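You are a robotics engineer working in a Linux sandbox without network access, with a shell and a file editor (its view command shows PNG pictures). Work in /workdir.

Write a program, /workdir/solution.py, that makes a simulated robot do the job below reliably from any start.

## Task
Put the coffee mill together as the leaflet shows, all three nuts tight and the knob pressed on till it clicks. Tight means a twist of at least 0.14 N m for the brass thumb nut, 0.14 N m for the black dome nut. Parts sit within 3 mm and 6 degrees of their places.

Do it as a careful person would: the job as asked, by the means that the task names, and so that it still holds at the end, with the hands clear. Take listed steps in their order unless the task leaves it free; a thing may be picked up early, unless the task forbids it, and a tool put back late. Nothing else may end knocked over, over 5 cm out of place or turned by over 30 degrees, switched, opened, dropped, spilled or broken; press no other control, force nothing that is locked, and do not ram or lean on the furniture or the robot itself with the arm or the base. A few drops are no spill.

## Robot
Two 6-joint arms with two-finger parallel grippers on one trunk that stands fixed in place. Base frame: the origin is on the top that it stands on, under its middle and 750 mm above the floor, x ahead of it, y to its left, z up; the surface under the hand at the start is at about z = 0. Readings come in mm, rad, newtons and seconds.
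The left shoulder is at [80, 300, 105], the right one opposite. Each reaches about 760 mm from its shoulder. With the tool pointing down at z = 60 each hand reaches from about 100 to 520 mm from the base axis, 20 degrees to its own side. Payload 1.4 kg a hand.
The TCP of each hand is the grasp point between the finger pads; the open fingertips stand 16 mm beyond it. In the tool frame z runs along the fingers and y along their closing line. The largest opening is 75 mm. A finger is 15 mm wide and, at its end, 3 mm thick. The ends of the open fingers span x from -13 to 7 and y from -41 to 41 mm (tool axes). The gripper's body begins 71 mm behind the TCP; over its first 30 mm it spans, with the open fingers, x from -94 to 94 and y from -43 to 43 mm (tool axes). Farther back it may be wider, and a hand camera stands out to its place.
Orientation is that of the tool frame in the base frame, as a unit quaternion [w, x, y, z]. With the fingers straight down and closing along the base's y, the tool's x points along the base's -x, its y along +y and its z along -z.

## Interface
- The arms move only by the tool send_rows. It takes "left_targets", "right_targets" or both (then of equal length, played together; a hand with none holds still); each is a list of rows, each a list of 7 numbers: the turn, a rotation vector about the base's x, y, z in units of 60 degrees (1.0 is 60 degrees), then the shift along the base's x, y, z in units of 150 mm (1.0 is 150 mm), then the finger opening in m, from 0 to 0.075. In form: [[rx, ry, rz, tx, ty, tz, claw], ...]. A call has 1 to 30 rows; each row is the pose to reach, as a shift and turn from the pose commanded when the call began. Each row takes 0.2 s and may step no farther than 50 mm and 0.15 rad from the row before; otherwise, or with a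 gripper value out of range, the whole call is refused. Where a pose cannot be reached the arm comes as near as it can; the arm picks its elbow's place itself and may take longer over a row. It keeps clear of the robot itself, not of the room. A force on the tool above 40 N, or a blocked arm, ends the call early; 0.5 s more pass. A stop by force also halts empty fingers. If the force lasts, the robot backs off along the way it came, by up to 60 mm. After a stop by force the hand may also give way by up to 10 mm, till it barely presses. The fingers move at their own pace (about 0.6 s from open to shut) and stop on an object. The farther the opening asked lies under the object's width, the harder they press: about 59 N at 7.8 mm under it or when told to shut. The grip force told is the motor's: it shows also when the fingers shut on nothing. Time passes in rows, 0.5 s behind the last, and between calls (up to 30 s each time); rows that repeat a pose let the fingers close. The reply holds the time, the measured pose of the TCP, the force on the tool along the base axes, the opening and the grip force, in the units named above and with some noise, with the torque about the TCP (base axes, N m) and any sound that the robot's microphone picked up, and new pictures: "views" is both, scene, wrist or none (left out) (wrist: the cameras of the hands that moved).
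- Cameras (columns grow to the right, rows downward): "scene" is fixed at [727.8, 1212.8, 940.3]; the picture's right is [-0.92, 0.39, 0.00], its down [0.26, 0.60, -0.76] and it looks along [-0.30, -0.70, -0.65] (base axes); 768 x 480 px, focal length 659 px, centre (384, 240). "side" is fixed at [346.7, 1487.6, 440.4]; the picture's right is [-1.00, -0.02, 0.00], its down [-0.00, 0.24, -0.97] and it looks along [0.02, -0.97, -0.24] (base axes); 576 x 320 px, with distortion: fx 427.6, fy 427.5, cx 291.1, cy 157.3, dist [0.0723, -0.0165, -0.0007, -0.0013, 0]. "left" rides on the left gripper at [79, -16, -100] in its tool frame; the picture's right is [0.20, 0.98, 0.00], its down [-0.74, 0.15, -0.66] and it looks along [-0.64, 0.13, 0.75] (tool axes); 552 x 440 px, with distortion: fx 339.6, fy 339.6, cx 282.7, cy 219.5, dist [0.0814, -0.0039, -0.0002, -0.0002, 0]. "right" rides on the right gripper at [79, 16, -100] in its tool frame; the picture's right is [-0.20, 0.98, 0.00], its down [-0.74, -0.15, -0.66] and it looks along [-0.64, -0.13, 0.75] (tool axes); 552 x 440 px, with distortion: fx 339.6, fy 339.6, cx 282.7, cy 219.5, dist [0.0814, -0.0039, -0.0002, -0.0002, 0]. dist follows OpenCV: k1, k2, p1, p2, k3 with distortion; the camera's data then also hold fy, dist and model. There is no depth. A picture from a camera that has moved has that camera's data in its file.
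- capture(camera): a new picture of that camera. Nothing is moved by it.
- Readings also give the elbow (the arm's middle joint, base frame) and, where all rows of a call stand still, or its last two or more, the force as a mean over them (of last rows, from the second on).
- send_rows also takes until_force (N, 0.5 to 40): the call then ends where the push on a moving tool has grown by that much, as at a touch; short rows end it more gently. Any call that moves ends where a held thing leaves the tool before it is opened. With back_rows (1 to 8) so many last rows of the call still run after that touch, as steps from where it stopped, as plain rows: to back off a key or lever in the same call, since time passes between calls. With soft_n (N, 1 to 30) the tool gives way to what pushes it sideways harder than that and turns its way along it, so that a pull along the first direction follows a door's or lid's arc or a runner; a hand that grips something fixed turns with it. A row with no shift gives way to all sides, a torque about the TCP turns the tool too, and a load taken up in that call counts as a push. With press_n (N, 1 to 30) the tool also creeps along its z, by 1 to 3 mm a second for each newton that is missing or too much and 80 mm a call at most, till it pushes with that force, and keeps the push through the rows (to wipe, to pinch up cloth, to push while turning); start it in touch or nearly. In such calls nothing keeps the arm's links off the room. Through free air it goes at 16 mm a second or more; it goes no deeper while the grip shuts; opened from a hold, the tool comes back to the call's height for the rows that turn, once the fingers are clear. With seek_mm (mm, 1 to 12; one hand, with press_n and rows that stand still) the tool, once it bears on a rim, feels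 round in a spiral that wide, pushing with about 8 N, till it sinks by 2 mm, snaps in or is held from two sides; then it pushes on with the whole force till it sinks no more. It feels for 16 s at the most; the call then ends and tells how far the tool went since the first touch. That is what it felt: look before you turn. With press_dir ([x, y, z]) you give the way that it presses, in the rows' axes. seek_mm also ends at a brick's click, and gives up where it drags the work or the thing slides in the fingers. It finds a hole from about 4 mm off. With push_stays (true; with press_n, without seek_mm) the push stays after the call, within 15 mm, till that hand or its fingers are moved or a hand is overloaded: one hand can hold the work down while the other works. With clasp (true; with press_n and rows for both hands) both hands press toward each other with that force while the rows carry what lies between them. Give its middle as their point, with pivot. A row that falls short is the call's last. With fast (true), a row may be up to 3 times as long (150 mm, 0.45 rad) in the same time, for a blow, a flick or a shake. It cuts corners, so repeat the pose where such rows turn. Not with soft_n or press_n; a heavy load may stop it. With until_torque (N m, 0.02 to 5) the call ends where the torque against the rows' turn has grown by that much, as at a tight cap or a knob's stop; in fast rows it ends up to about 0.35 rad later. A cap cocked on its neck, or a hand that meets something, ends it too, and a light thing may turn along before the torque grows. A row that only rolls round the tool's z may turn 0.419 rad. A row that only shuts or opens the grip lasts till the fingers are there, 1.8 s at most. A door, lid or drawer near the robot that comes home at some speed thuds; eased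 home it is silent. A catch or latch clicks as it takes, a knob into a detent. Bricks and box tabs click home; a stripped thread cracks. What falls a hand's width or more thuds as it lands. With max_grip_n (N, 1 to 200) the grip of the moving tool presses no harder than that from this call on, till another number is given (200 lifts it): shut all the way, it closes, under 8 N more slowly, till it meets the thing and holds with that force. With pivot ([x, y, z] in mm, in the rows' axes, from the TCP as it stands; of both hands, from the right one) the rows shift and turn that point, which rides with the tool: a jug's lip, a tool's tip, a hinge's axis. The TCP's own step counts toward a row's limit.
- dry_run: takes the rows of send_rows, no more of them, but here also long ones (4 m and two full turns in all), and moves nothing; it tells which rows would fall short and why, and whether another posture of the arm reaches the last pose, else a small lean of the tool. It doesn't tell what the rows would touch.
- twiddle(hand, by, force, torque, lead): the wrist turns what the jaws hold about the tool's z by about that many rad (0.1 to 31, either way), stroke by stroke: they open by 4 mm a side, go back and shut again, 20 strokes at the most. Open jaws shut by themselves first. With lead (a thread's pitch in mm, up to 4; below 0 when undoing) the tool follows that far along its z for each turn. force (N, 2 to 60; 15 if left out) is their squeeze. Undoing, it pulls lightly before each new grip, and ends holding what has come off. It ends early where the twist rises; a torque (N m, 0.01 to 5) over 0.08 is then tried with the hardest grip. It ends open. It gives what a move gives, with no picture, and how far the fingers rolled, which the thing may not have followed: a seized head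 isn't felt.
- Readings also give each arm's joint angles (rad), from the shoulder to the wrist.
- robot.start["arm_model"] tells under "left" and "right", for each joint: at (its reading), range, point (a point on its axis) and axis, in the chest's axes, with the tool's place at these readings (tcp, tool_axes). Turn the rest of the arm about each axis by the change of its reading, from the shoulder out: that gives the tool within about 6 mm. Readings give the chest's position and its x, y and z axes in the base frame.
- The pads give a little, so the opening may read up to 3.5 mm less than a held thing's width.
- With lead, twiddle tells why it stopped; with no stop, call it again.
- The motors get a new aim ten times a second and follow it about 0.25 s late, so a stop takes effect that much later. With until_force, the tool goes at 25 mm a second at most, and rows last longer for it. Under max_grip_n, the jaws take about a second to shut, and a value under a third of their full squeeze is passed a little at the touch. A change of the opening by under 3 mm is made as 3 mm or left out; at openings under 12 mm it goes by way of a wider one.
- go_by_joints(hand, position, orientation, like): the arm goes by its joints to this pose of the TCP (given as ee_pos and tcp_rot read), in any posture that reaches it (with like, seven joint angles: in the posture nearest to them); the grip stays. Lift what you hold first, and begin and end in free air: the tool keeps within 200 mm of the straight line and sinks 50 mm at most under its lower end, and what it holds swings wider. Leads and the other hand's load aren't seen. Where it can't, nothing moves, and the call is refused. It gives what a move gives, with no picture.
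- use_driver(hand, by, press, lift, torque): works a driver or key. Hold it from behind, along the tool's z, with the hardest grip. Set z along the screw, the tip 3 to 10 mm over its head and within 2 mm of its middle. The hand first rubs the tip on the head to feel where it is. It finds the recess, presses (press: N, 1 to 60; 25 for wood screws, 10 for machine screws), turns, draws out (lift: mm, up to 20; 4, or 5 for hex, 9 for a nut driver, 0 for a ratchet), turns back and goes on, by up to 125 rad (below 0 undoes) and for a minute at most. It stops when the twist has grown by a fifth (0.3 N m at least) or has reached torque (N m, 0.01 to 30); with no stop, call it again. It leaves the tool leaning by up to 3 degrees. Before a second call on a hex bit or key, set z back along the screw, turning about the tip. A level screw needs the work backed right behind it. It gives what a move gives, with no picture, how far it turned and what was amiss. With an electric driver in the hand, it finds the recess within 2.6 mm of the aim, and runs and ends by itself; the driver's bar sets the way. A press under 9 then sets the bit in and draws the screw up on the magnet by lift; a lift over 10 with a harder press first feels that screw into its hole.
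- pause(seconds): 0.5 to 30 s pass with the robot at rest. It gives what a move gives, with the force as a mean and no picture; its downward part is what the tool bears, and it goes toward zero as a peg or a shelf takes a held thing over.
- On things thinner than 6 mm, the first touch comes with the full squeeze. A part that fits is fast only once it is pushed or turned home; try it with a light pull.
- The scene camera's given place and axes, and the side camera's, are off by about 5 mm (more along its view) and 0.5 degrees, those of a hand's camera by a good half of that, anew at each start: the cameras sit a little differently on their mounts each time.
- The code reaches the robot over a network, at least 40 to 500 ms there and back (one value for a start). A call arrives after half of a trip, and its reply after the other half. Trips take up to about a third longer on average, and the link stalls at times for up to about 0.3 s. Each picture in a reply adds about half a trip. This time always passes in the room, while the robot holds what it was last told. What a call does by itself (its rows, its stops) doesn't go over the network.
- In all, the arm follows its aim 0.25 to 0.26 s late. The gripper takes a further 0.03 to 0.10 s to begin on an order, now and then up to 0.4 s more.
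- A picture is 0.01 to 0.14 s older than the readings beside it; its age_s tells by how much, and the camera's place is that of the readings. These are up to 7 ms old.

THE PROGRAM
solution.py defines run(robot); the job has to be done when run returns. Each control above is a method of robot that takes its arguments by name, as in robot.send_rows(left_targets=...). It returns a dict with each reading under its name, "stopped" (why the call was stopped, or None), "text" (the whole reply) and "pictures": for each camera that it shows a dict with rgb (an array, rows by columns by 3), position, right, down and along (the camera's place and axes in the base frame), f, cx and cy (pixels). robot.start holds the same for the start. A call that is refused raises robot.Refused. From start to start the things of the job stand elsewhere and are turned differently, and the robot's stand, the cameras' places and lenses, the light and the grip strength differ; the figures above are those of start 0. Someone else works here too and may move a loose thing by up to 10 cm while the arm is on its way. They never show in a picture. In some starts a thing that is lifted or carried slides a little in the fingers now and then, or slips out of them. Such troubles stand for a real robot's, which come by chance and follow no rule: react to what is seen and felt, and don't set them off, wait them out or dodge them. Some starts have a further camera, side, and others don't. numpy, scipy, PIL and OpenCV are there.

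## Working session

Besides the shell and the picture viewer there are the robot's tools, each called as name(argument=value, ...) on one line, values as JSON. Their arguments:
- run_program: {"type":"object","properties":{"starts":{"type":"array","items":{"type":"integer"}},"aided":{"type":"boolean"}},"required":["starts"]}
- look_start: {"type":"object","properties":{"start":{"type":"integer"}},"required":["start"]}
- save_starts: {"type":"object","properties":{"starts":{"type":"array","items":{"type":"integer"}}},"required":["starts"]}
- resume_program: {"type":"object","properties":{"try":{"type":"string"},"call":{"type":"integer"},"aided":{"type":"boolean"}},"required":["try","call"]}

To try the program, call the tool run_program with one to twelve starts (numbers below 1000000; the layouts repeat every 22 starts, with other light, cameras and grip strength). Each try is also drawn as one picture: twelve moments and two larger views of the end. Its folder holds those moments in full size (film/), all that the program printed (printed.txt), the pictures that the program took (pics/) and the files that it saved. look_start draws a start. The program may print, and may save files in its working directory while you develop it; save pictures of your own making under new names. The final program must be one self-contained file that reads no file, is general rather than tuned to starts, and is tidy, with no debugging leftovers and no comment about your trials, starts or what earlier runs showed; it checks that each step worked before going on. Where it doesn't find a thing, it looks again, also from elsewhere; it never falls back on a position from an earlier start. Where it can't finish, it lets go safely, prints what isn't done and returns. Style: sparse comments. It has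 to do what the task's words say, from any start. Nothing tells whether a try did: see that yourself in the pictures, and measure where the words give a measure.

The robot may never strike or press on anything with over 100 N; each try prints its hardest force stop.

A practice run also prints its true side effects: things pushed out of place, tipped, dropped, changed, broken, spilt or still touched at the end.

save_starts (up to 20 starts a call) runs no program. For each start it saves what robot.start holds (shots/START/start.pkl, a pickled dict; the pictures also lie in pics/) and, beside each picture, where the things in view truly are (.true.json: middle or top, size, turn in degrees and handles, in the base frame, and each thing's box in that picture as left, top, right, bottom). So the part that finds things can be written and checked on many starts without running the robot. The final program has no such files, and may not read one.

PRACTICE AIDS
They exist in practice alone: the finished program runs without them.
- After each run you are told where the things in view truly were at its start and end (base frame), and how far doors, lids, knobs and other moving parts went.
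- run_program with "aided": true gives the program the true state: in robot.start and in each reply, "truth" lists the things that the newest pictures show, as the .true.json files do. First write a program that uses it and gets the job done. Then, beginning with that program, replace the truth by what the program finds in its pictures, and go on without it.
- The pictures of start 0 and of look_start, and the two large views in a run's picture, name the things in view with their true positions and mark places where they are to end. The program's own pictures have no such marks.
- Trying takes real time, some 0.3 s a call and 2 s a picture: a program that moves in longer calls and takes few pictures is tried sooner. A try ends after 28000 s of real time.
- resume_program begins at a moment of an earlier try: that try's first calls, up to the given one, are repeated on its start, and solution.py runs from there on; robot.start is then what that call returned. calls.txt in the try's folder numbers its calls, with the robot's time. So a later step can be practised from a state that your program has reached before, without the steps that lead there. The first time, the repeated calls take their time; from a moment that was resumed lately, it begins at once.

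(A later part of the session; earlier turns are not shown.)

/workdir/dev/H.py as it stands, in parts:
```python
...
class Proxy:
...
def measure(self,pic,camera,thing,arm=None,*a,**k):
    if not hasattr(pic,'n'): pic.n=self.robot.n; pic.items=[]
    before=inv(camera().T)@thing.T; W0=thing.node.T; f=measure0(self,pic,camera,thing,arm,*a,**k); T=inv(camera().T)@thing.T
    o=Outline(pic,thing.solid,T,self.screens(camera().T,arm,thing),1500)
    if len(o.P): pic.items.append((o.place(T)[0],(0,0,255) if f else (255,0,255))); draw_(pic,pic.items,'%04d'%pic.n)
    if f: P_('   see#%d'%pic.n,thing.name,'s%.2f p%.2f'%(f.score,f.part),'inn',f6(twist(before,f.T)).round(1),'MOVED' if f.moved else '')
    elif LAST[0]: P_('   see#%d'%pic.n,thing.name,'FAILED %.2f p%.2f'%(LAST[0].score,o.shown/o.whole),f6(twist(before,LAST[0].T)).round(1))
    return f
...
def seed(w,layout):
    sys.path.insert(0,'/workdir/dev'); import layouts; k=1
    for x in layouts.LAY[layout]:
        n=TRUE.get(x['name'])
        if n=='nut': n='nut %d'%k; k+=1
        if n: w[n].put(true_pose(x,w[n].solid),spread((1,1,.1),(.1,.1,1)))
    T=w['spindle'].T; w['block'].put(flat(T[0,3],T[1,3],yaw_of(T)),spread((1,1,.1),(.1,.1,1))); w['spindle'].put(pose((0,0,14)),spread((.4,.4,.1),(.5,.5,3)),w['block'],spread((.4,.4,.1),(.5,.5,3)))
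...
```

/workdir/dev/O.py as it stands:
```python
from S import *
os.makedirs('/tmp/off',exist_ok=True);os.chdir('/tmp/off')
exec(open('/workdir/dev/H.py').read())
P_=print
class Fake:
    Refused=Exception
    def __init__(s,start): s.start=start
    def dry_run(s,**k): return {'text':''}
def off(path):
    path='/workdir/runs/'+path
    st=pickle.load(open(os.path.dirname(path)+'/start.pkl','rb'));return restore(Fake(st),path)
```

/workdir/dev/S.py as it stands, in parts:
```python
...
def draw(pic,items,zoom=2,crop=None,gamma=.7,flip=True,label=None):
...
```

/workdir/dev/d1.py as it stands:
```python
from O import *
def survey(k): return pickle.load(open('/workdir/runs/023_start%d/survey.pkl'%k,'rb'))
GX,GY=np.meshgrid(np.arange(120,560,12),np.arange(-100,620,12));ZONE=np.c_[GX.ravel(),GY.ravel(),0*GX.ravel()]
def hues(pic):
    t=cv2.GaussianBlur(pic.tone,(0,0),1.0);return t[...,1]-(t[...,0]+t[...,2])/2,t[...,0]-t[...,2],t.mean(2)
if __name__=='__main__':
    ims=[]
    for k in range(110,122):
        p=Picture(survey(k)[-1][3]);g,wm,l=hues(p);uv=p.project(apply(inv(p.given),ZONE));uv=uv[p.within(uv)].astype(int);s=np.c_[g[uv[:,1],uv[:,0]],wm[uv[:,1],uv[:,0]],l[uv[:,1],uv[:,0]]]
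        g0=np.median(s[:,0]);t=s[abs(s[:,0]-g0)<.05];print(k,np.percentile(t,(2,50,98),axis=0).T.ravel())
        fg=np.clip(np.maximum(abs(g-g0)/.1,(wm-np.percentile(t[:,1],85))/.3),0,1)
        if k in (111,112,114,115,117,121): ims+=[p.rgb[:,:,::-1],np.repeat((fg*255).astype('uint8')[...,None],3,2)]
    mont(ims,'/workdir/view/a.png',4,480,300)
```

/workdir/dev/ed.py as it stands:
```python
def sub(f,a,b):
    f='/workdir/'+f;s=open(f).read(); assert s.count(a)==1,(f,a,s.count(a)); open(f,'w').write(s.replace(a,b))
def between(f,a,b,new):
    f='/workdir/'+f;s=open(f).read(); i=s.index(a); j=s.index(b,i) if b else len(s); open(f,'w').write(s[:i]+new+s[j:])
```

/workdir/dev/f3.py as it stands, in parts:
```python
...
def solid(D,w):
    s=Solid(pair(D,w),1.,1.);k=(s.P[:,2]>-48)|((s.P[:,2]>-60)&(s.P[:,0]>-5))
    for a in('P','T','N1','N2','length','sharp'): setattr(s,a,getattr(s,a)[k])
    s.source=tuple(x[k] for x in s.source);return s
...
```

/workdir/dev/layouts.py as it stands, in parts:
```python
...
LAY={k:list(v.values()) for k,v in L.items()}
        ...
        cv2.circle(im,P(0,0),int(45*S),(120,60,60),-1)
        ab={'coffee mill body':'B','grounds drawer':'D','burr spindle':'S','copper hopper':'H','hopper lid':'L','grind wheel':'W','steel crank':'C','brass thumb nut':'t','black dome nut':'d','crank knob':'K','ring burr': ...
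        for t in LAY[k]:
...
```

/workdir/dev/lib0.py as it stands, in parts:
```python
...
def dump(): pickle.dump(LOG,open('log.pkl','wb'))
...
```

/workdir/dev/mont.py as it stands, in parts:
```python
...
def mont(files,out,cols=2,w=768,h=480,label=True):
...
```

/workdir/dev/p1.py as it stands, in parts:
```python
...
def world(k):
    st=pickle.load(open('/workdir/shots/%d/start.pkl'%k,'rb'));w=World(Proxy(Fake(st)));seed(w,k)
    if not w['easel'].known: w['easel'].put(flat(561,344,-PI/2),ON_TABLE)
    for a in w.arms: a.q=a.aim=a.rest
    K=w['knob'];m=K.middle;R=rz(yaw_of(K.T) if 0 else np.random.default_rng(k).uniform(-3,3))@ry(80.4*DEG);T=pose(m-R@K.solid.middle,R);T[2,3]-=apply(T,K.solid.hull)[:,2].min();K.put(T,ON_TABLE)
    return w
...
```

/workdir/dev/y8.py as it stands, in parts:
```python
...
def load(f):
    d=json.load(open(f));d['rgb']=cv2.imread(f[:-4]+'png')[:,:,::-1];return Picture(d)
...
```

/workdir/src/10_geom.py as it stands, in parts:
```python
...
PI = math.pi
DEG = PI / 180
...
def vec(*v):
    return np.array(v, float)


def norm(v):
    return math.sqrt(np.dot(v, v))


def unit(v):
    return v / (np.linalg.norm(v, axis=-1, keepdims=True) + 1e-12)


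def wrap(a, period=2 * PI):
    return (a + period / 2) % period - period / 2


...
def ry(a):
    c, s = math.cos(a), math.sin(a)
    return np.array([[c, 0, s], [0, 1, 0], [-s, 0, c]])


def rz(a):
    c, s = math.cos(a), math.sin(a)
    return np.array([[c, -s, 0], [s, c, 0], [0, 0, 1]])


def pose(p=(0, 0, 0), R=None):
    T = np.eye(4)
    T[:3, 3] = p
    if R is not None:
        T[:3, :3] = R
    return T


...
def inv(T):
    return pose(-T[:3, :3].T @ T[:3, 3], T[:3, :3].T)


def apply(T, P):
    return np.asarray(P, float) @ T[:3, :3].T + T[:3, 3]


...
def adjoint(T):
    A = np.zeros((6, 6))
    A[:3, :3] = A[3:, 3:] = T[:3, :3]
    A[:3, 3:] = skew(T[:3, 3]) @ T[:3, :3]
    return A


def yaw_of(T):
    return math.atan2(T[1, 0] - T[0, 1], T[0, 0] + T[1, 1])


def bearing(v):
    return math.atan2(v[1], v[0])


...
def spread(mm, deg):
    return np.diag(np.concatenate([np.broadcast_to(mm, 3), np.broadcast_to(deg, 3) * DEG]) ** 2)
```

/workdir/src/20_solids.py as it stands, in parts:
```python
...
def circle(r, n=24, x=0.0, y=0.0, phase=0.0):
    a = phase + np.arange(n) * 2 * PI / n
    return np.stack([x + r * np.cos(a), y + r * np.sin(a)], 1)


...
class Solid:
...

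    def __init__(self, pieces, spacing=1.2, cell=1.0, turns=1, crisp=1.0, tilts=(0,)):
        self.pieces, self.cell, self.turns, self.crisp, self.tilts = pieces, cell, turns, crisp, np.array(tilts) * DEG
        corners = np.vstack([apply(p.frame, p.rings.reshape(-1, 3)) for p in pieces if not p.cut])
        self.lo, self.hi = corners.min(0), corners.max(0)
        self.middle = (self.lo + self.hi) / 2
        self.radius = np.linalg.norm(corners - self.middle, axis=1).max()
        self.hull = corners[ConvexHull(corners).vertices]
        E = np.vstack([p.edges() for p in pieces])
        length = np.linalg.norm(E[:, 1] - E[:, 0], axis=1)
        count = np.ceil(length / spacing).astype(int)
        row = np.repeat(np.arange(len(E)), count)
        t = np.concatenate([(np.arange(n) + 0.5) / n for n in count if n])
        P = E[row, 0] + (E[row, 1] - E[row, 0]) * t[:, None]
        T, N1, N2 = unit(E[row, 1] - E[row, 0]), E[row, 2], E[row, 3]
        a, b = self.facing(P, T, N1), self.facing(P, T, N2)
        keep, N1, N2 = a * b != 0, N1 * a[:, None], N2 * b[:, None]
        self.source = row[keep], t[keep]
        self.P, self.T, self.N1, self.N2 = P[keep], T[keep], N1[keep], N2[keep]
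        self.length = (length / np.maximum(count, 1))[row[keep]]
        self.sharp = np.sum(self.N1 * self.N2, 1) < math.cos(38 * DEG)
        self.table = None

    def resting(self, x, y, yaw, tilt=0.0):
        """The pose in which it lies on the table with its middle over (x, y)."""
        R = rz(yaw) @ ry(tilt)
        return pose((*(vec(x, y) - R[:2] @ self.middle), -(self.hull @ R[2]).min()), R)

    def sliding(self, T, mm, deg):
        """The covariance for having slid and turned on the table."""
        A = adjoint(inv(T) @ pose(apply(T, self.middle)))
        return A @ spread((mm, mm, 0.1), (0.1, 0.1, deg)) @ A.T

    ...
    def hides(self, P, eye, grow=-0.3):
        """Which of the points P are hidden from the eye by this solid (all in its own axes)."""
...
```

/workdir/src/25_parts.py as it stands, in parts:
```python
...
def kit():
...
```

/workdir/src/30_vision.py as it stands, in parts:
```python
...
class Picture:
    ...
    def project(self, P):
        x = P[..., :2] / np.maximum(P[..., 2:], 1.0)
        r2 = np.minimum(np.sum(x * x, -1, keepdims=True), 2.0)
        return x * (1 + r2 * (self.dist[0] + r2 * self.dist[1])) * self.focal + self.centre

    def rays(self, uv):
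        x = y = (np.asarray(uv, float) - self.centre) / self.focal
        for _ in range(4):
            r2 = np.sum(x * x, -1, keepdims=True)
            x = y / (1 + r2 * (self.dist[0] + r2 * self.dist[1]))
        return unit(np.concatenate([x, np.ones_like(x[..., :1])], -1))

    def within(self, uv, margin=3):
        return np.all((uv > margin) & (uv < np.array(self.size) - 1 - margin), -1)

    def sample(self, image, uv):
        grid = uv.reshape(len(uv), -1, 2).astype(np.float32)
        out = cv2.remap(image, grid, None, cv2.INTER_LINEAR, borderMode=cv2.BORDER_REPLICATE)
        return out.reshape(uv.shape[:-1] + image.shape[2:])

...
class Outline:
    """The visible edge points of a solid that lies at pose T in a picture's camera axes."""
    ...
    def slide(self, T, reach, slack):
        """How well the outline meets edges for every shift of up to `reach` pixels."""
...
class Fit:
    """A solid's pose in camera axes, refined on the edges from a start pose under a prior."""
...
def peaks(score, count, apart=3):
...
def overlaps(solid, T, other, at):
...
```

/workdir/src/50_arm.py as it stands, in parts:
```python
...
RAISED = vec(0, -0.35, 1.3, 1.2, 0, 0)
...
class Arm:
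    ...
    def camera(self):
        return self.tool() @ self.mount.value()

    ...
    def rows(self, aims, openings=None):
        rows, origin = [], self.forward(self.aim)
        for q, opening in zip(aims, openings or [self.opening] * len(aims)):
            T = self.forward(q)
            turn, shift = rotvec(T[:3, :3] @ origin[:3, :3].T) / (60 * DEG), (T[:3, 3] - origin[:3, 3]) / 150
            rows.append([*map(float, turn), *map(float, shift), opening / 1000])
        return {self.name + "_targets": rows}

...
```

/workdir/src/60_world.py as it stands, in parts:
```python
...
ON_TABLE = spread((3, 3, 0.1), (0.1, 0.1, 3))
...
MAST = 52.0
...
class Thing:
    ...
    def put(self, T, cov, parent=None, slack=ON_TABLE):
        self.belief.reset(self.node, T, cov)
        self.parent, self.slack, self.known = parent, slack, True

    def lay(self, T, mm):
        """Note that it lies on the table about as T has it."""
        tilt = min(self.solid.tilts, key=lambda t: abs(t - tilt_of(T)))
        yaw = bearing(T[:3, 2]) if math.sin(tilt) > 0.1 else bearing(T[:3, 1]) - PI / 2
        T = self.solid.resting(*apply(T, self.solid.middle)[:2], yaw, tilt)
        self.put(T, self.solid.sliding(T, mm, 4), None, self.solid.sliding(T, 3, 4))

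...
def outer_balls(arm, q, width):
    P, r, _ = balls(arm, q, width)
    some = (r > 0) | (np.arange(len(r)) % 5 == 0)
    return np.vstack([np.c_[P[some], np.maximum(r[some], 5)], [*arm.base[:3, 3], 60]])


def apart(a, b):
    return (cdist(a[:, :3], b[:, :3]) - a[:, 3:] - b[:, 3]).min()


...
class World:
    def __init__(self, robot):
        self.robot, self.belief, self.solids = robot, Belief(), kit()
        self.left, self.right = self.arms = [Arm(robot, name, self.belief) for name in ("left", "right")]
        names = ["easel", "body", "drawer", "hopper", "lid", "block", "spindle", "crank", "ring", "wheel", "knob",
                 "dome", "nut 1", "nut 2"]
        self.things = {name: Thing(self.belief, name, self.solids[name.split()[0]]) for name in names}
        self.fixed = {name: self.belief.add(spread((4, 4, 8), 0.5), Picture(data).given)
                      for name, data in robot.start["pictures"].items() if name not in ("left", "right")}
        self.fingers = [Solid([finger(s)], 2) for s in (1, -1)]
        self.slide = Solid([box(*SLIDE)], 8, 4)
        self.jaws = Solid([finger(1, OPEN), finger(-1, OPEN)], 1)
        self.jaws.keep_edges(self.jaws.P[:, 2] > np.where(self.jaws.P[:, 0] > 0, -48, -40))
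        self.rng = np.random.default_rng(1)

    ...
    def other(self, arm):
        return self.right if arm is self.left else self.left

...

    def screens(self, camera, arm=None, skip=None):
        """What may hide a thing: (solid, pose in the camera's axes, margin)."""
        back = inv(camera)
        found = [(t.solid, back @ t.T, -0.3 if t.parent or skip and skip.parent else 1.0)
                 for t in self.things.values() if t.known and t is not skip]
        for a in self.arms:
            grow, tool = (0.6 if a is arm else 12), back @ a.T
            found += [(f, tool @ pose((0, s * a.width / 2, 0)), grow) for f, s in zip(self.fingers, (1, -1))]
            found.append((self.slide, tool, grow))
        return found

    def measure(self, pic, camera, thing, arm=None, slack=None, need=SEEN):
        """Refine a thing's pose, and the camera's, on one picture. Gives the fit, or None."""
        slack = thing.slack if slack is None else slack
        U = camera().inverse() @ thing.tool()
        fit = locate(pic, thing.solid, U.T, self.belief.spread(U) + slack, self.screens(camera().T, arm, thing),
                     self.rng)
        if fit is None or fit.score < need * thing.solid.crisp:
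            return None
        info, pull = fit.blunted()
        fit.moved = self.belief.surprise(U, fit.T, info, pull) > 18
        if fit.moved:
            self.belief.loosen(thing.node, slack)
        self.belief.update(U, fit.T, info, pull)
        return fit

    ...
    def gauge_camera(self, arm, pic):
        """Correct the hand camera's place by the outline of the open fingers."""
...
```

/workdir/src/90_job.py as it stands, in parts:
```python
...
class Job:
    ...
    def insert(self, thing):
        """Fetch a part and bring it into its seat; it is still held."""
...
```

View /workdir/view/a.png

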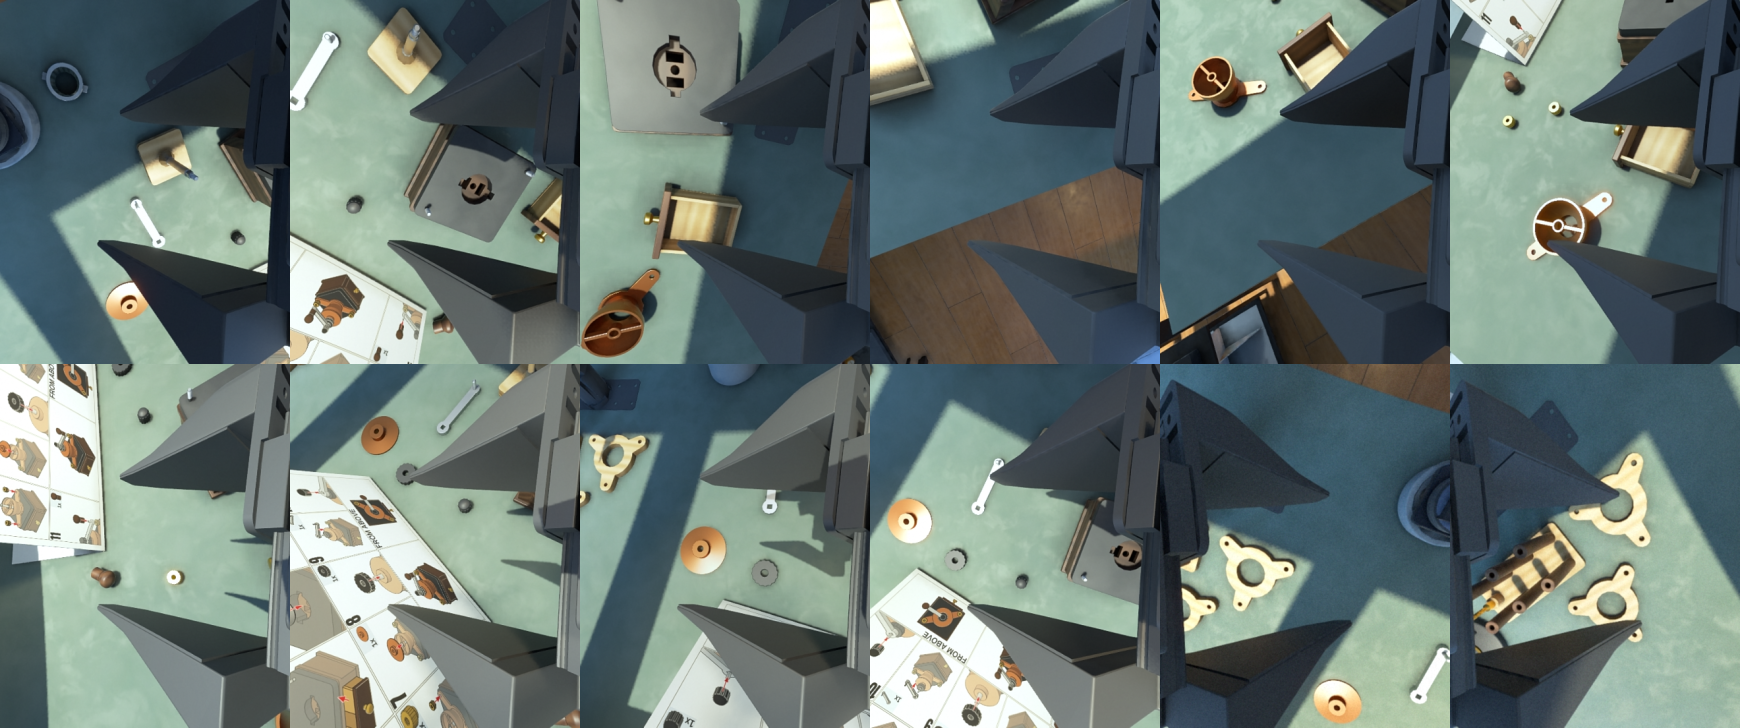

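```bash
cd /workdir/dev; cat > d2.py <<'E'
from d1 import *
import layouts
measure0_=measure0;World.measure=measure0;locate=locate0
def blank(k):
    st=pickle.load(open('/workdir/runs/023_start%d/start.pkl'%k,'rb'));w=World(Proxy(Fake(st)))
    for a in w.arms: w.gauge_camera(a,Picture(st['pictures'][a.name]))
    return w
def goto(w,r):
    if r[0]=='scene': w.left.q,w.right.q=r[1];return None,w.fixed['scene'].value
    a=w.left if r[0]=='left' else w.right;o=w.other(a);o.q=RAISED+vec(.5 if o is w.left else -.2,0,0,0,0,0);a.q,a.width=r[1],r[2];return a,a.camera
def truth_world(k):
    w=blank(k);seed(w,k%22);x=[x for x in layouts.LAY[k%22] if x['name']=='crank knob']
    if x: w['knob'].put(w['knob'].solid.resting(*x[0]['centre'][:2],x[0]['yaw']*DEG+PI,80.4*DEG),ON_TABLE)
    return w
if __name__=='__main__':
  out={}
  for k in map(int,sys.argv[1:]):
    w=truth_world(k);S=survey(k);P=[Picture(r[3]) for r in S];rec=[]
    for it in range(2):
      for i in [13,1,2,0,9,8,7,6,5,4,3,10,11,12]:
        a,cam=goto(w,S[i])
        for t in sorted(w.things.values(),key=lambda t:-t.solid.radius):
            if t.known and t.name!='easel':
                f=w.measure(P[i],cam,t,a)
                if it:
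                    T=f.T if f else inv(cam().T)@t.T;o=Outline(P[i],t.solid,T,w.screens(cam().T,a,t))
                    if o.shown>.85*o.whole and apply(T,t.solid.middle)[2]>20: rec.append((i,t.name,T,f.score if f else 0,cam().T))
    print(k,len(rec),sum(r[3]==0 for r in rec),[n for n in w.things if w[n].known and not any(r[1]==n and r[0]<13 and r[3] for r in rec)],flush=True)
    pickle.dump(rec,open('/workdir/view/lab%d.pkl'%k,'wb'))
E
(OMP_NUM_THREADS=1 python d2.py 110 111 112 113 114 115 > /tmp/a.txt 2>&1 &) ; OMP_NUM_THREADS=1 python d2.py 116 117 118 119 120 121; sleep 15; cat /tmp/a.txt
```

```text
116 41 2 ['easel', 'drawer']
117 49 3 ['easel']
118 49 2 ['easel']
119 41 0 ['easel', 'drawer', 'crank', 'nut 1']
120 45 3 ['easel', 'drawer']
121 41 2 ['easel', 'body', 'crank']
110 44 0 ['easel', 'nut 1']
111 38 0 []
112 36 8 ['easel', 'body', 'hopper', 'spindle', 'wheel', 'nut 2']
113 44 2 ['easel', 'lid']
114 44 4 ['easel', 'knob']
115 44 2 ['easel', 'drawer']
```

```bash
cd /workdir/dev; cat > d3.py <<'E'
from d2 import *
def regions(pic,solid,T):
    uv=pic.project(apply(T,solid.hull));pad=6+.12*np.ptp(uv,axis=0).max();lo,hi=uv.min(0)-pad,uv.max(0)+pad
    uv=np.stack(np.meshgrid(*np.linspace(lo,hi,30).T),-1).reshape(-1,2);uv=uv[pic.within(uv)]
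    far=norm(apply(T,solid.middle));P=apply(inv(T),pic.rays(uv)*(far+2*solid.radius));eye=inv(T)[:3,3];px=far/pic.focal[0]
    return uv[solid.hides(P,eye,-.5)],uv[solid.hides(P,eye,6*px+3)&~solid.hides(P,eye,2.5*px)]
if __name__=='__main__':
  K=kit();rows={}
  for k in range(110,122):
    S=survey(k);P=[Picture(r[3]) for r in S];H=[np.dstack(hues(p)).astype('float32') for p in P]
    for i,n,T,s,C in pickle.load(open('/workdir/view/lab%d.pkl'%k,'rb')):
        if not s: continue
        a,b=regions(P[i],K[n.split()[0]],T)
        if len(a)<3 or len(b)<3: continue
        a,b=P[i].sample(H[i],a),P[i].sample(H[i],b);ref=np.median(b,0);rows.setdefault(n.split()[0],[]).append([*(np.median(a,0)-ref),*ref,s,i==13,np.median(abs(b[:,0]-ref[0]))])
  for n,r in rows.items():
    r=np.array(r);print('%-8s%3d'%(n,len(r)),*['%s[%5.2f %5.2f %5.2f %5.2f %5.2f]'%(l,*np.percentile(r[:,j],(0,10,50,90,100))) for j,l in ((0,'g'),(1,'w'),(2,'l'),(6,'s'))])
  r=np.vstack([np.array(v) for v in rows.values()]);print(np.percentile(r[:,[3,4,5,8]],(0,2,10,50,90,100),axis=0).T.round(3))
E
OMP_NUM_THREADS=1 python d3.py
```

```text
body     25 g[-0.10 -0.09 -0.08 -0.05 -0.04] w[-0.03 -0.01  0.03  0.08  0.10] l[-0.82 -0.60 -0.19  0.12  0.30] s[ 0.64  0.65  0.71  0.77  0.79]
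hopper   28 g[-0.16 -0.14 -0.11 -0.07 -0.05] w[ 0.37  0.59  0.80  0.92  1.04] l[-1.06 -1.00 -0.77 -0.49 -0.45] s[ 0.59  0.65  0.69  0.76  0.79]
drawer   19 g[-0.05 -0.04 -0.03 -0.02 -0.01] w[ 0.25  0.36  0.48  0.54  0.57] l[-0.66 -0.50  0.04  0.12  0.25] s[ 0.67  0.72  0.77  0.80  0.83]
spindle  34 g[-0.07 -0.04 -0.02  0.01  0.02] w[-0.20 -0.08  0.09  0.27  0.37] l[-0.67 -0.44 -0.29 -0.08  0.30] s[ 0.46  0.53  0.58  0.66  0.71]
crank    44 g[-0.13 -0.10 -0.09 -0.07 -0.05] w[-0.11 -0.03  0.00  0.07  0.09] l[-0.10  0.00  0.24  0.44  0.54] s[ 0.57  0.62  0.72  0.78  0.87]
block    34 g[-0.05 -0.04 -0.03 -0.01  0.01] w[ 0.23  0.25  0.36  0.47  0.49] l[-0.11  0.12  0.24  0.32  0.38] s[ 0.69  0.73  0.84  0.93  0.96]
lid      50 g[-0.12 -0.11 -0.07 -0.05 -0.02] w[-0.01  0.10  0.65  0.80  0.95] l[-0.62 -0.55 -0.07  0.30  0.43] s[ 0.59  0.76  0.85  0.89  0.91]
ring     45 g[-0.08 -0.07 -0.04 -0.03 -0.02] w[-0.06 -0.03  0.00  0.06  0.08] l[-0.46 -0.36 -0.16  0.25  0.53] s[ 0.57  0.64  0.72  0.77  0.88]
knob     36 g[-0.12 -0.12 -0.11 -0.09 -0.08] w[ 0.22  0.23  0.35  0.40  0.43] l[-0.82 -0.74 -0.52 -0.37 -0.28] s[ 0.57  0.65  0.72  0.76  0.82]
wheel    57 g[-0.09 -0.09 -0.08 -0.07 -0.06] w[-0.02 -0.01  0.02  0.05  0.09] l[-0.50 -0.41 -0.27 -0.02  0.01] s[ 0.51  0.59  0.70  0.79  0.86]
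dome     45 g[-0.08 -0.08 -0.07 -0.05 -0.03] w[-0.04 -0.01 -0.00  0.02  0.08] l[-0.82 -0.66 -0.49 -0.42 -0.29] s[ 0.57  0.67  0.82  0.90  0.92]
nut      71 g[-0.10 -0.07  0.08  0.12  0.14] w[-0.01  0.10  0.51  0.72  0.85] l[-0.62 -0.44 -0.07  0.31  0.39] s[ 0.50  0.55  0.69  0.77  0.86]
[[ 0.04  0.06  0.08  0.1   0.12  0.13]
 [-0.51 -0.25 -0.16 -0.03  0.07  0.47]
 [ 4.35  4.48  4.91  5.17  5.31  5.57]
 [ 0.    0.    0.    0.    0.01  0.04]]
```

```bash
cd /workdir/dev; cat > /tmp/v2.py <<'E'
import sys;sys.path.insert(0,'/workdir/dev')
from d2 import *
rows={1:[],-1:[]}
for k in range(110,122):
    w=truth_world(k);S=survey(k);B=w['body']
    for i in [13,1,2,0,9,8,7,6,5,4,3,10,11,12]:
        a,cam=goto(w,S[i]);p=Picture(S[i][3]);f=w.measure(p,cam,B,a)
        if not f: continue
        eye=inv(f.T)[:3,3]
        for s in (-1,1):
            d=unit(eye-(0,65*s,30))
            pts=np.array([(x,65.5*s,z) for x in (-40,0,40) for z in (15,45)]);C=apply(f.T,pts)
            hid=np.any([o.hides(apply(inv(at),C),inv(at)[:3,3]) for o,at,g in w.screens(cam().T,a,B)],0)
            if d[1]*s>.35 and p.within(p.project(C)).all() and hid.sum()<2:
                A,Z=np.meshgrid(np.arange(-75,75,.6),np.arange(80,-5,-.6));uv=p.project(apply(f.T,np.stack([A,A*0+65*s,Z],-1))).astype('float32')
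                im=cv2.remap((255*(p.rgb[:,:,::-1]/255.)**.6).astype('uint8'),uv,None,cv2.INTER_CUBIC);cv2.putText(im,'%d/%d %s %.1f'%(k,i,'F' if s<0 else 'B',d[1]*s),(2,12),0,.4,(0,255,255));rows[s].append(im)
print(len(rows[1]),len(rows[-1]))
mont(rows[-1][:12]+rows[1][:12],'/workdir/view/a.png',6,250,142)
E
OMP_NUM_THREADS=1 python /tmp/v2.py
```

```text
5 5
```

View /workdir/view/a.png

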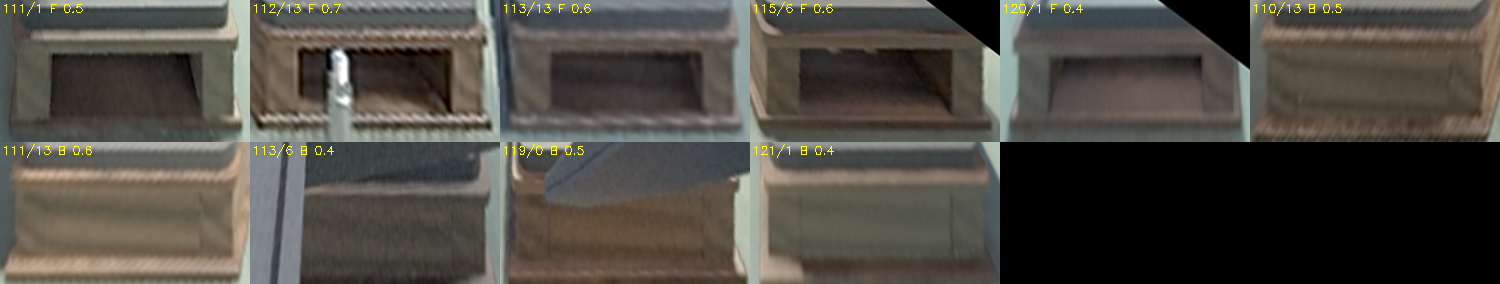

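```bash
cd /workdir; cat > src/70_search.py <<'E'
# ---------------------------------------------------------------- finding things

GLARE = (-0.09, 0.03, 0.35)
TINTS = {  # how much greener, warmer and brighter than the table round it a thing looks
    "easel": [GLARE, (-0.1, -0.15, -0.1)], "body": [(-0.08, 0.05, -0.15), (-0.07, 0.2, -0.55)],
    "drawer": [(-0.03, 0.48, 0.05), (-0.05, 0.35, -0.5)], "hopper": [(-0.11, 0.8, -0.7), (-0.09, 0.5, -0.4)],
    "lid": [(-0.08, 0.7, -0.3), (-0.06, 0.45, 0.2), GLARE], "block": [(-0.03, 0.36, 0.22)],
    "spindle": [(-0.04, 0.05, -0.3), GLARE], "crank": [(-0.08, 0, 0), GLARE], "ring": [(-0.05, 0, -0.2), GLARE],
    "wheel": [(-0.08, 0.02, -0.25)], "knob": [(-0.11, 0.34, -0.52)], "dome": [(-0.07, 0, -0.5)],
    "nut": [(0.09, 0.55, -0.15), (0, 0.3, 0.3), GLARE]}
TINT_SPREAD = vec(0.025, 0.13, 0.25)


class View:
    """A picture, with the camera's pose as it was when the picture was taken."""

    def __init__(self, world, pic, camera, arm=None):
        self.world, self.pic, self.camera = world, pic, camera.T
        self.cov, self.rigid = world.belief.spread(camera), world.hands(camera.T, arm)
        r, g, b = np.moveaxis(pic.tone, 2, 0)
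        self.tints = (np.dstack([g - (r + b) / 2, r - b, (r + g + b) / 3]) / TINT_SPREAD).astype(np.float32)
        self.robot = np.zeros(pic.size[::-1], np.uint8)
        columns = [(*a.base[:2, 3], z, 42) for a in world.arms for z in (0, 50, 100)]
        columns += [(0, 0, z, MAST if z < 60 else 25) for z in range(0, 400, 25)]
        for *p, radius in np.vstack([columns] + [outer_balls(a, a.q, a.width) for a in world.arms if a is not arm]):
            C = apply(inv(self.camera), p)
            if C[2] > 1.5 * radius:
                cv2.circle(self.robot, pic.project(C).astype(int).tolist(), int(radius * pic.focal[0] / C[2]), 1, -1)

    def screens(self, thing):
        return self.rigid + [(t.solid, inv(self.camera) @ t.T, 1.0) for t in self.world.things.values()
                             if t.known and t is not thing]

    def bare(self, thing):
        """Which pixels show neither the robot nor anything known."""
        taken = self.robot.copy()
        for solid, T, _ in self.screens(thing):
            P = apply(T, solid.shell)
            if np.any(P[:, 2] > 25):
                cv2.fillConvexPoly(taken, cv2.convexHull(self.pic.project(P[P[:, 2] > 25]).astype(np.int32)), 1)
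        return 1 - cv2.dilate(taken, np.ones((3, 3)))

    def spots(self, thing, bare, centre, reach, count):
        """Places within reach of a centre where the table has a patch of a thing's size and tint."""
        solid = thing.solid
        size = min(solid.hi[:2] - solid.lo[:2]) / 2
        fine = math.ceil(size / 12)
        n = math.ceil((reach + 2.5 * size) / (size / 4))
        ticks = (np.arange(-n * fine, n * fine) + 0.5) * size / 4 / fine
        P = np.dstack([*np.meshgrid(centre[0] + ticks, centre[1] + ticks), np.full((len(ticks),) * 2, 0.6 * size)])
        P[..., 2] = min(solid.middle[2] * 1.2, 1.3 * size)
        C = apply(inv(self.camera), P)
        uv = self.pic.project(C)
        valid = self.pic.within(uv) & (C[..., 2] > 50) & (self.pic.sample(bare, uv) > 0)
        if valid.sum() < 10:
            return []
        patch = self.pic.sample(self.tints, uv)
        green = np.percentile(patch[valid, 0], 75)
        patch[~valid] = np.median(patch[valid & (np.abs(patch[..., 0] - green) <= 1)], 0)
        patch, P = (cv2.resize(a, (2 * n, 2 * n), interpolation=cv2.INTER_AREA) for a in (patch, P))
        table = cv2.medianBlur(np.clip(patch * 8 + (128, 128, 0), 0, 255).astype(np.uint8), 21) / 8 - (16, 16, 0)
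        change = cv2.GaussianBlur(patch - table, (0, 0), 2)
        scores = []
        for tint in TINTS[thing.kind] / TINT_SPREAD:
            along = change @ unit(tint)
            aside = np.linalg.norm(change - along[..., None] * unit(tint), axis=2)
            scores.append(np.tanh(along / norm(tint)) - 0.5 * aside / norm(tint))
        score = np.max(scores, 0) - 0.2 * np.maximum(0.6 * green - table[..., 0], 0)
        score[np.linalg.norm(P[..., :2] - centre[:2], axis=2) > reach] = -1
        return [P[int(v) + n, int(u) + n, :2] for value, (u, v) in peaks(score, count, 4) if value > 0.1]

    def flaw(self, thing, T, bare):
        """How badly the colours inside and round an outline suit a thing that lies on the table."""
        pic, solid = self.pic, thing.solid
        uv = pic.project(apply(T, solid.hull))
        pad = 7 + 0.05 * np.ptp(uv, axis=0).max()
        uv = np.stack(np.meshgrid(*np.linspace(uv.min(0) - pad, uv.max(0) + pad, 30).T), -1).reshape(-1, 2)
        uv = uv[pic.within(uv) & (pic.sample(bare, uv) > 0)]
        far = norm(apply(T, solid.middle))
        P, eye, pixel = apply(inv(T), pic.rays(uv) * (far + 2 * solid.radius)), inv(T)[:3, 3], far / pic.focal[0]
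        inside, around = solid.hides(P, eye), solid.hides(P, eye, pad * pixel) & ~solid.hides(P, eye, 2.5 * pixel)
        if inside.sum() < 5 or around.sum() < 5:
            return 1.0
        inside, around = pic.sample(self.tints, uv[inside]), pic.sample(self.tints, uv[around])
        table = np.median(around, 0)
        miss = np.linalg.norm(np.median(inside, 0) - table - TINTS[thing.kind] / TINT_SPREAD, axis=1).min()
        mixed = np.mean((np.abs(around[:, 0] - table[0]) > 1.4) | (around[:, 1] > table[1] + 2))
        return 0.1 * max(miss - 1.3, 0) + 0.4 * mixed + 0.15 * max(2 - table[0], 0)

    def examine(self, thing, spot, bare, attitudes):
        """The best fit of a thing near a spot of the table, with its worth; or None."""
        pic, solid, back, starts = self.pic, thing.solid, inv(self.camera), []
        middle = apply(back, (*spot, solid.middle[2]))
        pixels = solid.radius * pic.focal[0] / norm(middle)
        screens = [s for s in self.screens(thing) if overlaps(solid, pose(middle - solid.middle), *s[:2])]
        for R in attitudes:
            T = back @ solid.resting(*spot, R)
            line = Outline(pic, solid, T, screens, 120)
            if line.shown > 0.4 * line.whole:
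                score, shift = peaks(line.slide(T, int(4 + 0.6 * pixels), min(5, 1 + int(pixels / 30))), 1)[0]
                ray = self.camera[:3, :3] @ pic.rays(pic.project(apply(T, solid.middle)) + shift)
                drop = apply(self.camera @ T, solid.middle)[2] - self.camera[2, 3]
                starts.append((score, back @ solid.resting(*(self.camera[:3, 3] + ray * drop / ray[2])[:2], R)))
        fits = []
        for _, T in sorted(starts, key=lambda s: -s[0])[:4]:
            A = adjoint(inv(T))
            cov = A @ self.cov @ A.T + solid.sliding(self.camera @ T, 30, 10) + spread(0.5, 0.5)
            fit = Fit(pic, solid, T, T, cov, screens, (2 + pixels / 25, 2.5, 1.5, 1.0))
            if fit.part > 0.4:
                fit.worth = fit.score / solid.crisp ** 0.5 - 0.01 * fit.surprise - 0.2 * max(0.8 - fit.part, 0)
                fit.worth -= self.flaw(thing, fit.T, bare)
                fits.append(fit)
        return max(fits, key=lambda f: f.worth, default=None)

    def sightings(self, thing, centre, reach, attitudes, count=4):
        bare = self.bare(thing)
        fits = (self.examine(thing, spot, bare, attitudes) for spot in self.spots(thing, bare, centre, reach, count))
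        return sorted(filter(None, fits), key=lambda f: -f.worth)


E
cat > /tmp/e2.py <<'E'
import sys;sys.path.insert(0,'/workdir/dev')
from ed import *
S='src/20_solids.py'
sub(S,'''    def __init__(self, pieces, spacing=1.2, cell=1.0, turns=1, crisp=1.0, tilts=(0,)):
        self.pieces, self.cell, self.turns, self.crisp, self.tilts = pieces, cell, turns, crisp, np.array(tilts) * DEG
''','''    def __init__(self, pieces, spacing=1.2, cell=1.0, turns=1, crisp=1.0, tilts=(0,)):
        self.pieces, self.cell, self.turns, self.crisp = pieces, cell, turns, crisp
        self.stances = [ry(tilt * DEG) for tilt in tilts]
''')
sub(S,'''        self.table = None

    def resting(self, x, y, yaw, tilt=0.0):
        """The pose in which it lies on the table with its middle over (x, y)."""
        R = rz(yaw) @ ry(tilt)
''','''        self.shell, self.table = np.vstack([self.hull, self.P[::10]]), None

    def attitudes(self, count):
        """All the ways it can lie in its first so many stances, 10 degrees apart."""
        return [rz(yaw * DEG) @ R for R in self.stances[:count]
                for yaw in range(0, 360 if abs(R[2, 2]) < 0.99 else 360 // (self.turns or 36), 10)]

    def resting(self, x, y, R):
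        """The pose in which it lies on the table with its middle over (x, y)."""
''')
W='src/60_world.py'
between(W,'        tilt = min(self.solid.tilts','        self.put(T, self.solid.sliding','''        stance = max(self.solid.stances, key=lambda R: R[2, 2] * T[2, 2] + norm(R[2, :2]) * norm(T[2, :2]))
        if abs(stance[2, 2]) < 0.99:
            yaw = bearing(T[:3, 2])
        else:
            yaw = bearing(T[:3, 1]) - PI / 2
        T = self.solid.resting(*apply(T, self.solid.middle)[:2], rz(yaw) @ stance)
''')
between(W,'    def screens(self, camera','    def measure(','''    def hands(self, camera, arm=None):
        """The grippers' parts as (solid, pose in the camera's axes, margin)."""
        found = []
        for a in self.arms:
            grow, tool = (0.6 if a is arm else 12), inv(camera) @ a.T
            found += [(f, tool @ pose((0, s * a.width / 2, 0)), grow) for f, s in zip(self.fingers, (1, -1))]
            found.append((self.slide, tool, grow))
        return found

    def screens(self, camera, arm=None, skip=None):
        """All that may hide a thing."""
        return self.hands(camera, arm) + [(t.solid, inv(camera) @ t.T, -0.3 if t.parent or skip and skip.parent else 1.0)
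                                          for t in self.things.values() if t.known and t is not skip]

''')
sub('dev/d2.py',"x[0]['yaw']*DEG+PI,80.4*DEG)","rz(x[0]['yaw']*DEG+PI)@ry(80.4*DEG))")
E
python /tmp/e2.py; cd dev; cat > d4.py <<'E'
from d2 import *
def where(fit,v): return apply(v.camera@fit.T,fit.solid.middle)
if __name__=='__main__':
  idx=[int(x) for x in sys.argv[1].split(',')]
  for k in map(int,sys.argv[2:]):
    w=truth_world(k);S=survey(k);lab=pickle.load(open('/workdir/view/lab%d.pkl'%k,'rb'));true={n:t.T for n,t in w.things.items() if t.known}
    for i in idx:
        a,cam=goto(w,S[i]);p=Picture(S[i][3]);t0=time.time();out=[]
        for t in w.things.values(): t.known=False
        v=View(w,p,cam(),a)
        for n,t in w.things.items():
            if n=='spindle': t.known=True;continue
            if n=='nut 2': continue
            F=v.sightings(t,vec(300,200),650,t.solid.attitudes(1))
            tr=[apply(T,t.solid.middle) for m,T in true.items() if m.split()[0]==t.kind];s=''
            for f in F[:3]:
                d=min([norm(where(f,v)[:2]-m[:2]) for m in tr] or [999]);e=wrap(yaw_of(v.camera@f.T)-yaw_of(true[n]),2*PI/(t.solid.turns if n!='body' else 2)) if t.solid.turns and n in true else 0
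                if d<30 or f.worth>.3: s+='%s%d'%('+' if d<30 and abs(e)<.2 else '~' if d<30 else '-',100*f.worth)
            out.append(n[:2]+s);t.known=n in true
        print(k,i,*out,'t%.0f'%(time.time()-t0),flush=True)
E
(OMP_NUM_THREADS=1 python d4.py 13 110 111 112 113 114 115 > /tmp/a.txt 2>&1 &) ; OMP_NUM_THREADS=1 python d4.py 13 116 117 118 119 120 121; sleep 10; cat /tmp/a.txt
```

```text
116 13 ea bo dr ho li+82 bl+72 cr+78 ri wh-37 kn+68 do+90 nu+53+46 t11
117 13 ea bo+60 dr~28 ho+26 li+72 bl+77-37 cr+68 ri wh+77 kn do+81 nu+55+53 t11
118 13 ea~45+44 bo+59 dr ho+61-36 li+86-32 bl+70-36 cr+66+66+66 ri wh kn do nu+87+85 t11
119 13 ea-44 bo+68 dr+71 ho+60 li+87 bl+71 cr-38 ri-52 wh+95 kn+75 do+91 nu+80+71-34 t11
120 13 ea bo+54 dr+68 ho+59-30 li+71 bl+72 cr+51+50 ri-33 wh-32 kn+63 do-45 nu+81-45 t11
121 13 ea bo+60 dr+72 ho+55 li bl+71-31 cr ri+70 wh+92 kn+71-37 do nu+69+68 t11
110 13 ea+-4 bo+68 dr+81 ho+67 li+81 bl+77-33 cr+72+72+71 ri-33 wh kn+72 do+85 nu+88+71 t11
111 13 ea bo+54 dr+76-36 ho+50 li+82 bl+66-30 cr+56 ri-42 wh+97 kn+73 do nu+70+69 t12
112 13 ea bo+57 dr+49 ho-36 li+86 bl+75-37 cr+53-33 ri-38 wh kn-54 do-31 nu+61-33 t12
113 13 ea bo+67 dr+73 ho+63 li+64 bl+67 cr+74+74 ri wh kn+57 do+84 nu+62+53 t12
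114 13 ea bo+63 dr+64 ho+69 li+81 bl+44-37-36 cr+77+77 ri-49 wh+105 kn+77 do nu+82+78 t12
115 13 ea bo+55 dr ho+46 li+48-36 bl+69 cr+63 ri-38 wh+101 kn+59-39 do+90-45-34 nu+54 t11
```

```bash
cd /workdir/dev; cat > /tmp/v3.py <<'E'
import sys;sys.path.insert(0,'/workdir/dev')
from d2 import *
ims=[]
for k in (110,111,114,116,119,121):
    w=truth_world(k);S=survey(k);p=Picture(S[13][3]);t=w['easel']
    ims.append(draw(p,[(t.solid,inv(p.given)@t.T)] if t.known else [],1,flip=False,gamma=1,label=k))
    print([x for x in layouts.LAY[k%22] if x['name']=='leaflet'])
mont(ims,'/workdir/view/a.png',3,600,375)
E
OMP_NUM_THREADS=1 python /tmp/v3.py
```

```text
[{'name': 'leaflet', 'centre': [609.0, 32.0, 133.0], 'size': [420.0, 193.0, 265.0], 'yaw': -130.0, 'tilt': 0, 'foot_top_z': [0.0, 265.0], 'box': [103, 217, 351, 471]}]
[]
[{'name': 'leaflet', 'centre': [549.0, 258.0, 133.0], 'size': [420.0, 193.0, 265.0], 'yaw': -95.0, 'tilt': 0, 'foot_top_z': [0.0, 265.0], 'box': [351, 53, 566, 283]}]
[{'name': 'leaflet', 'centre': [527.0, 165.0, 133.0], 'size': [420.0, 193.0, 265.0], 'yaw': -89.0, 'tilt': 0, 'foot_top_z': [0.0, 265.0], 'box': [264, 44, 409, 241]}]
[{'name': 'leaflet', 'centre': [554.0, -21.0, 133.0], 'size': [420.0, 193.0, 265.0], 'yaw': -131.0, 'tilt': 0, 'foot_top_z': [0.0, 265.0], 'box': [472, 82, 642, 315]}]
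[{'name': 'leaflet', 'centre': [561.0, 344.0, 133.0], 'size': [420.0, 193.0, 265.0], 'yaw': -92.0, 'tilt': 0, 'foot_top_z': [0.0, 265.0], 'box': [137, 64, 308, 281]}]
```

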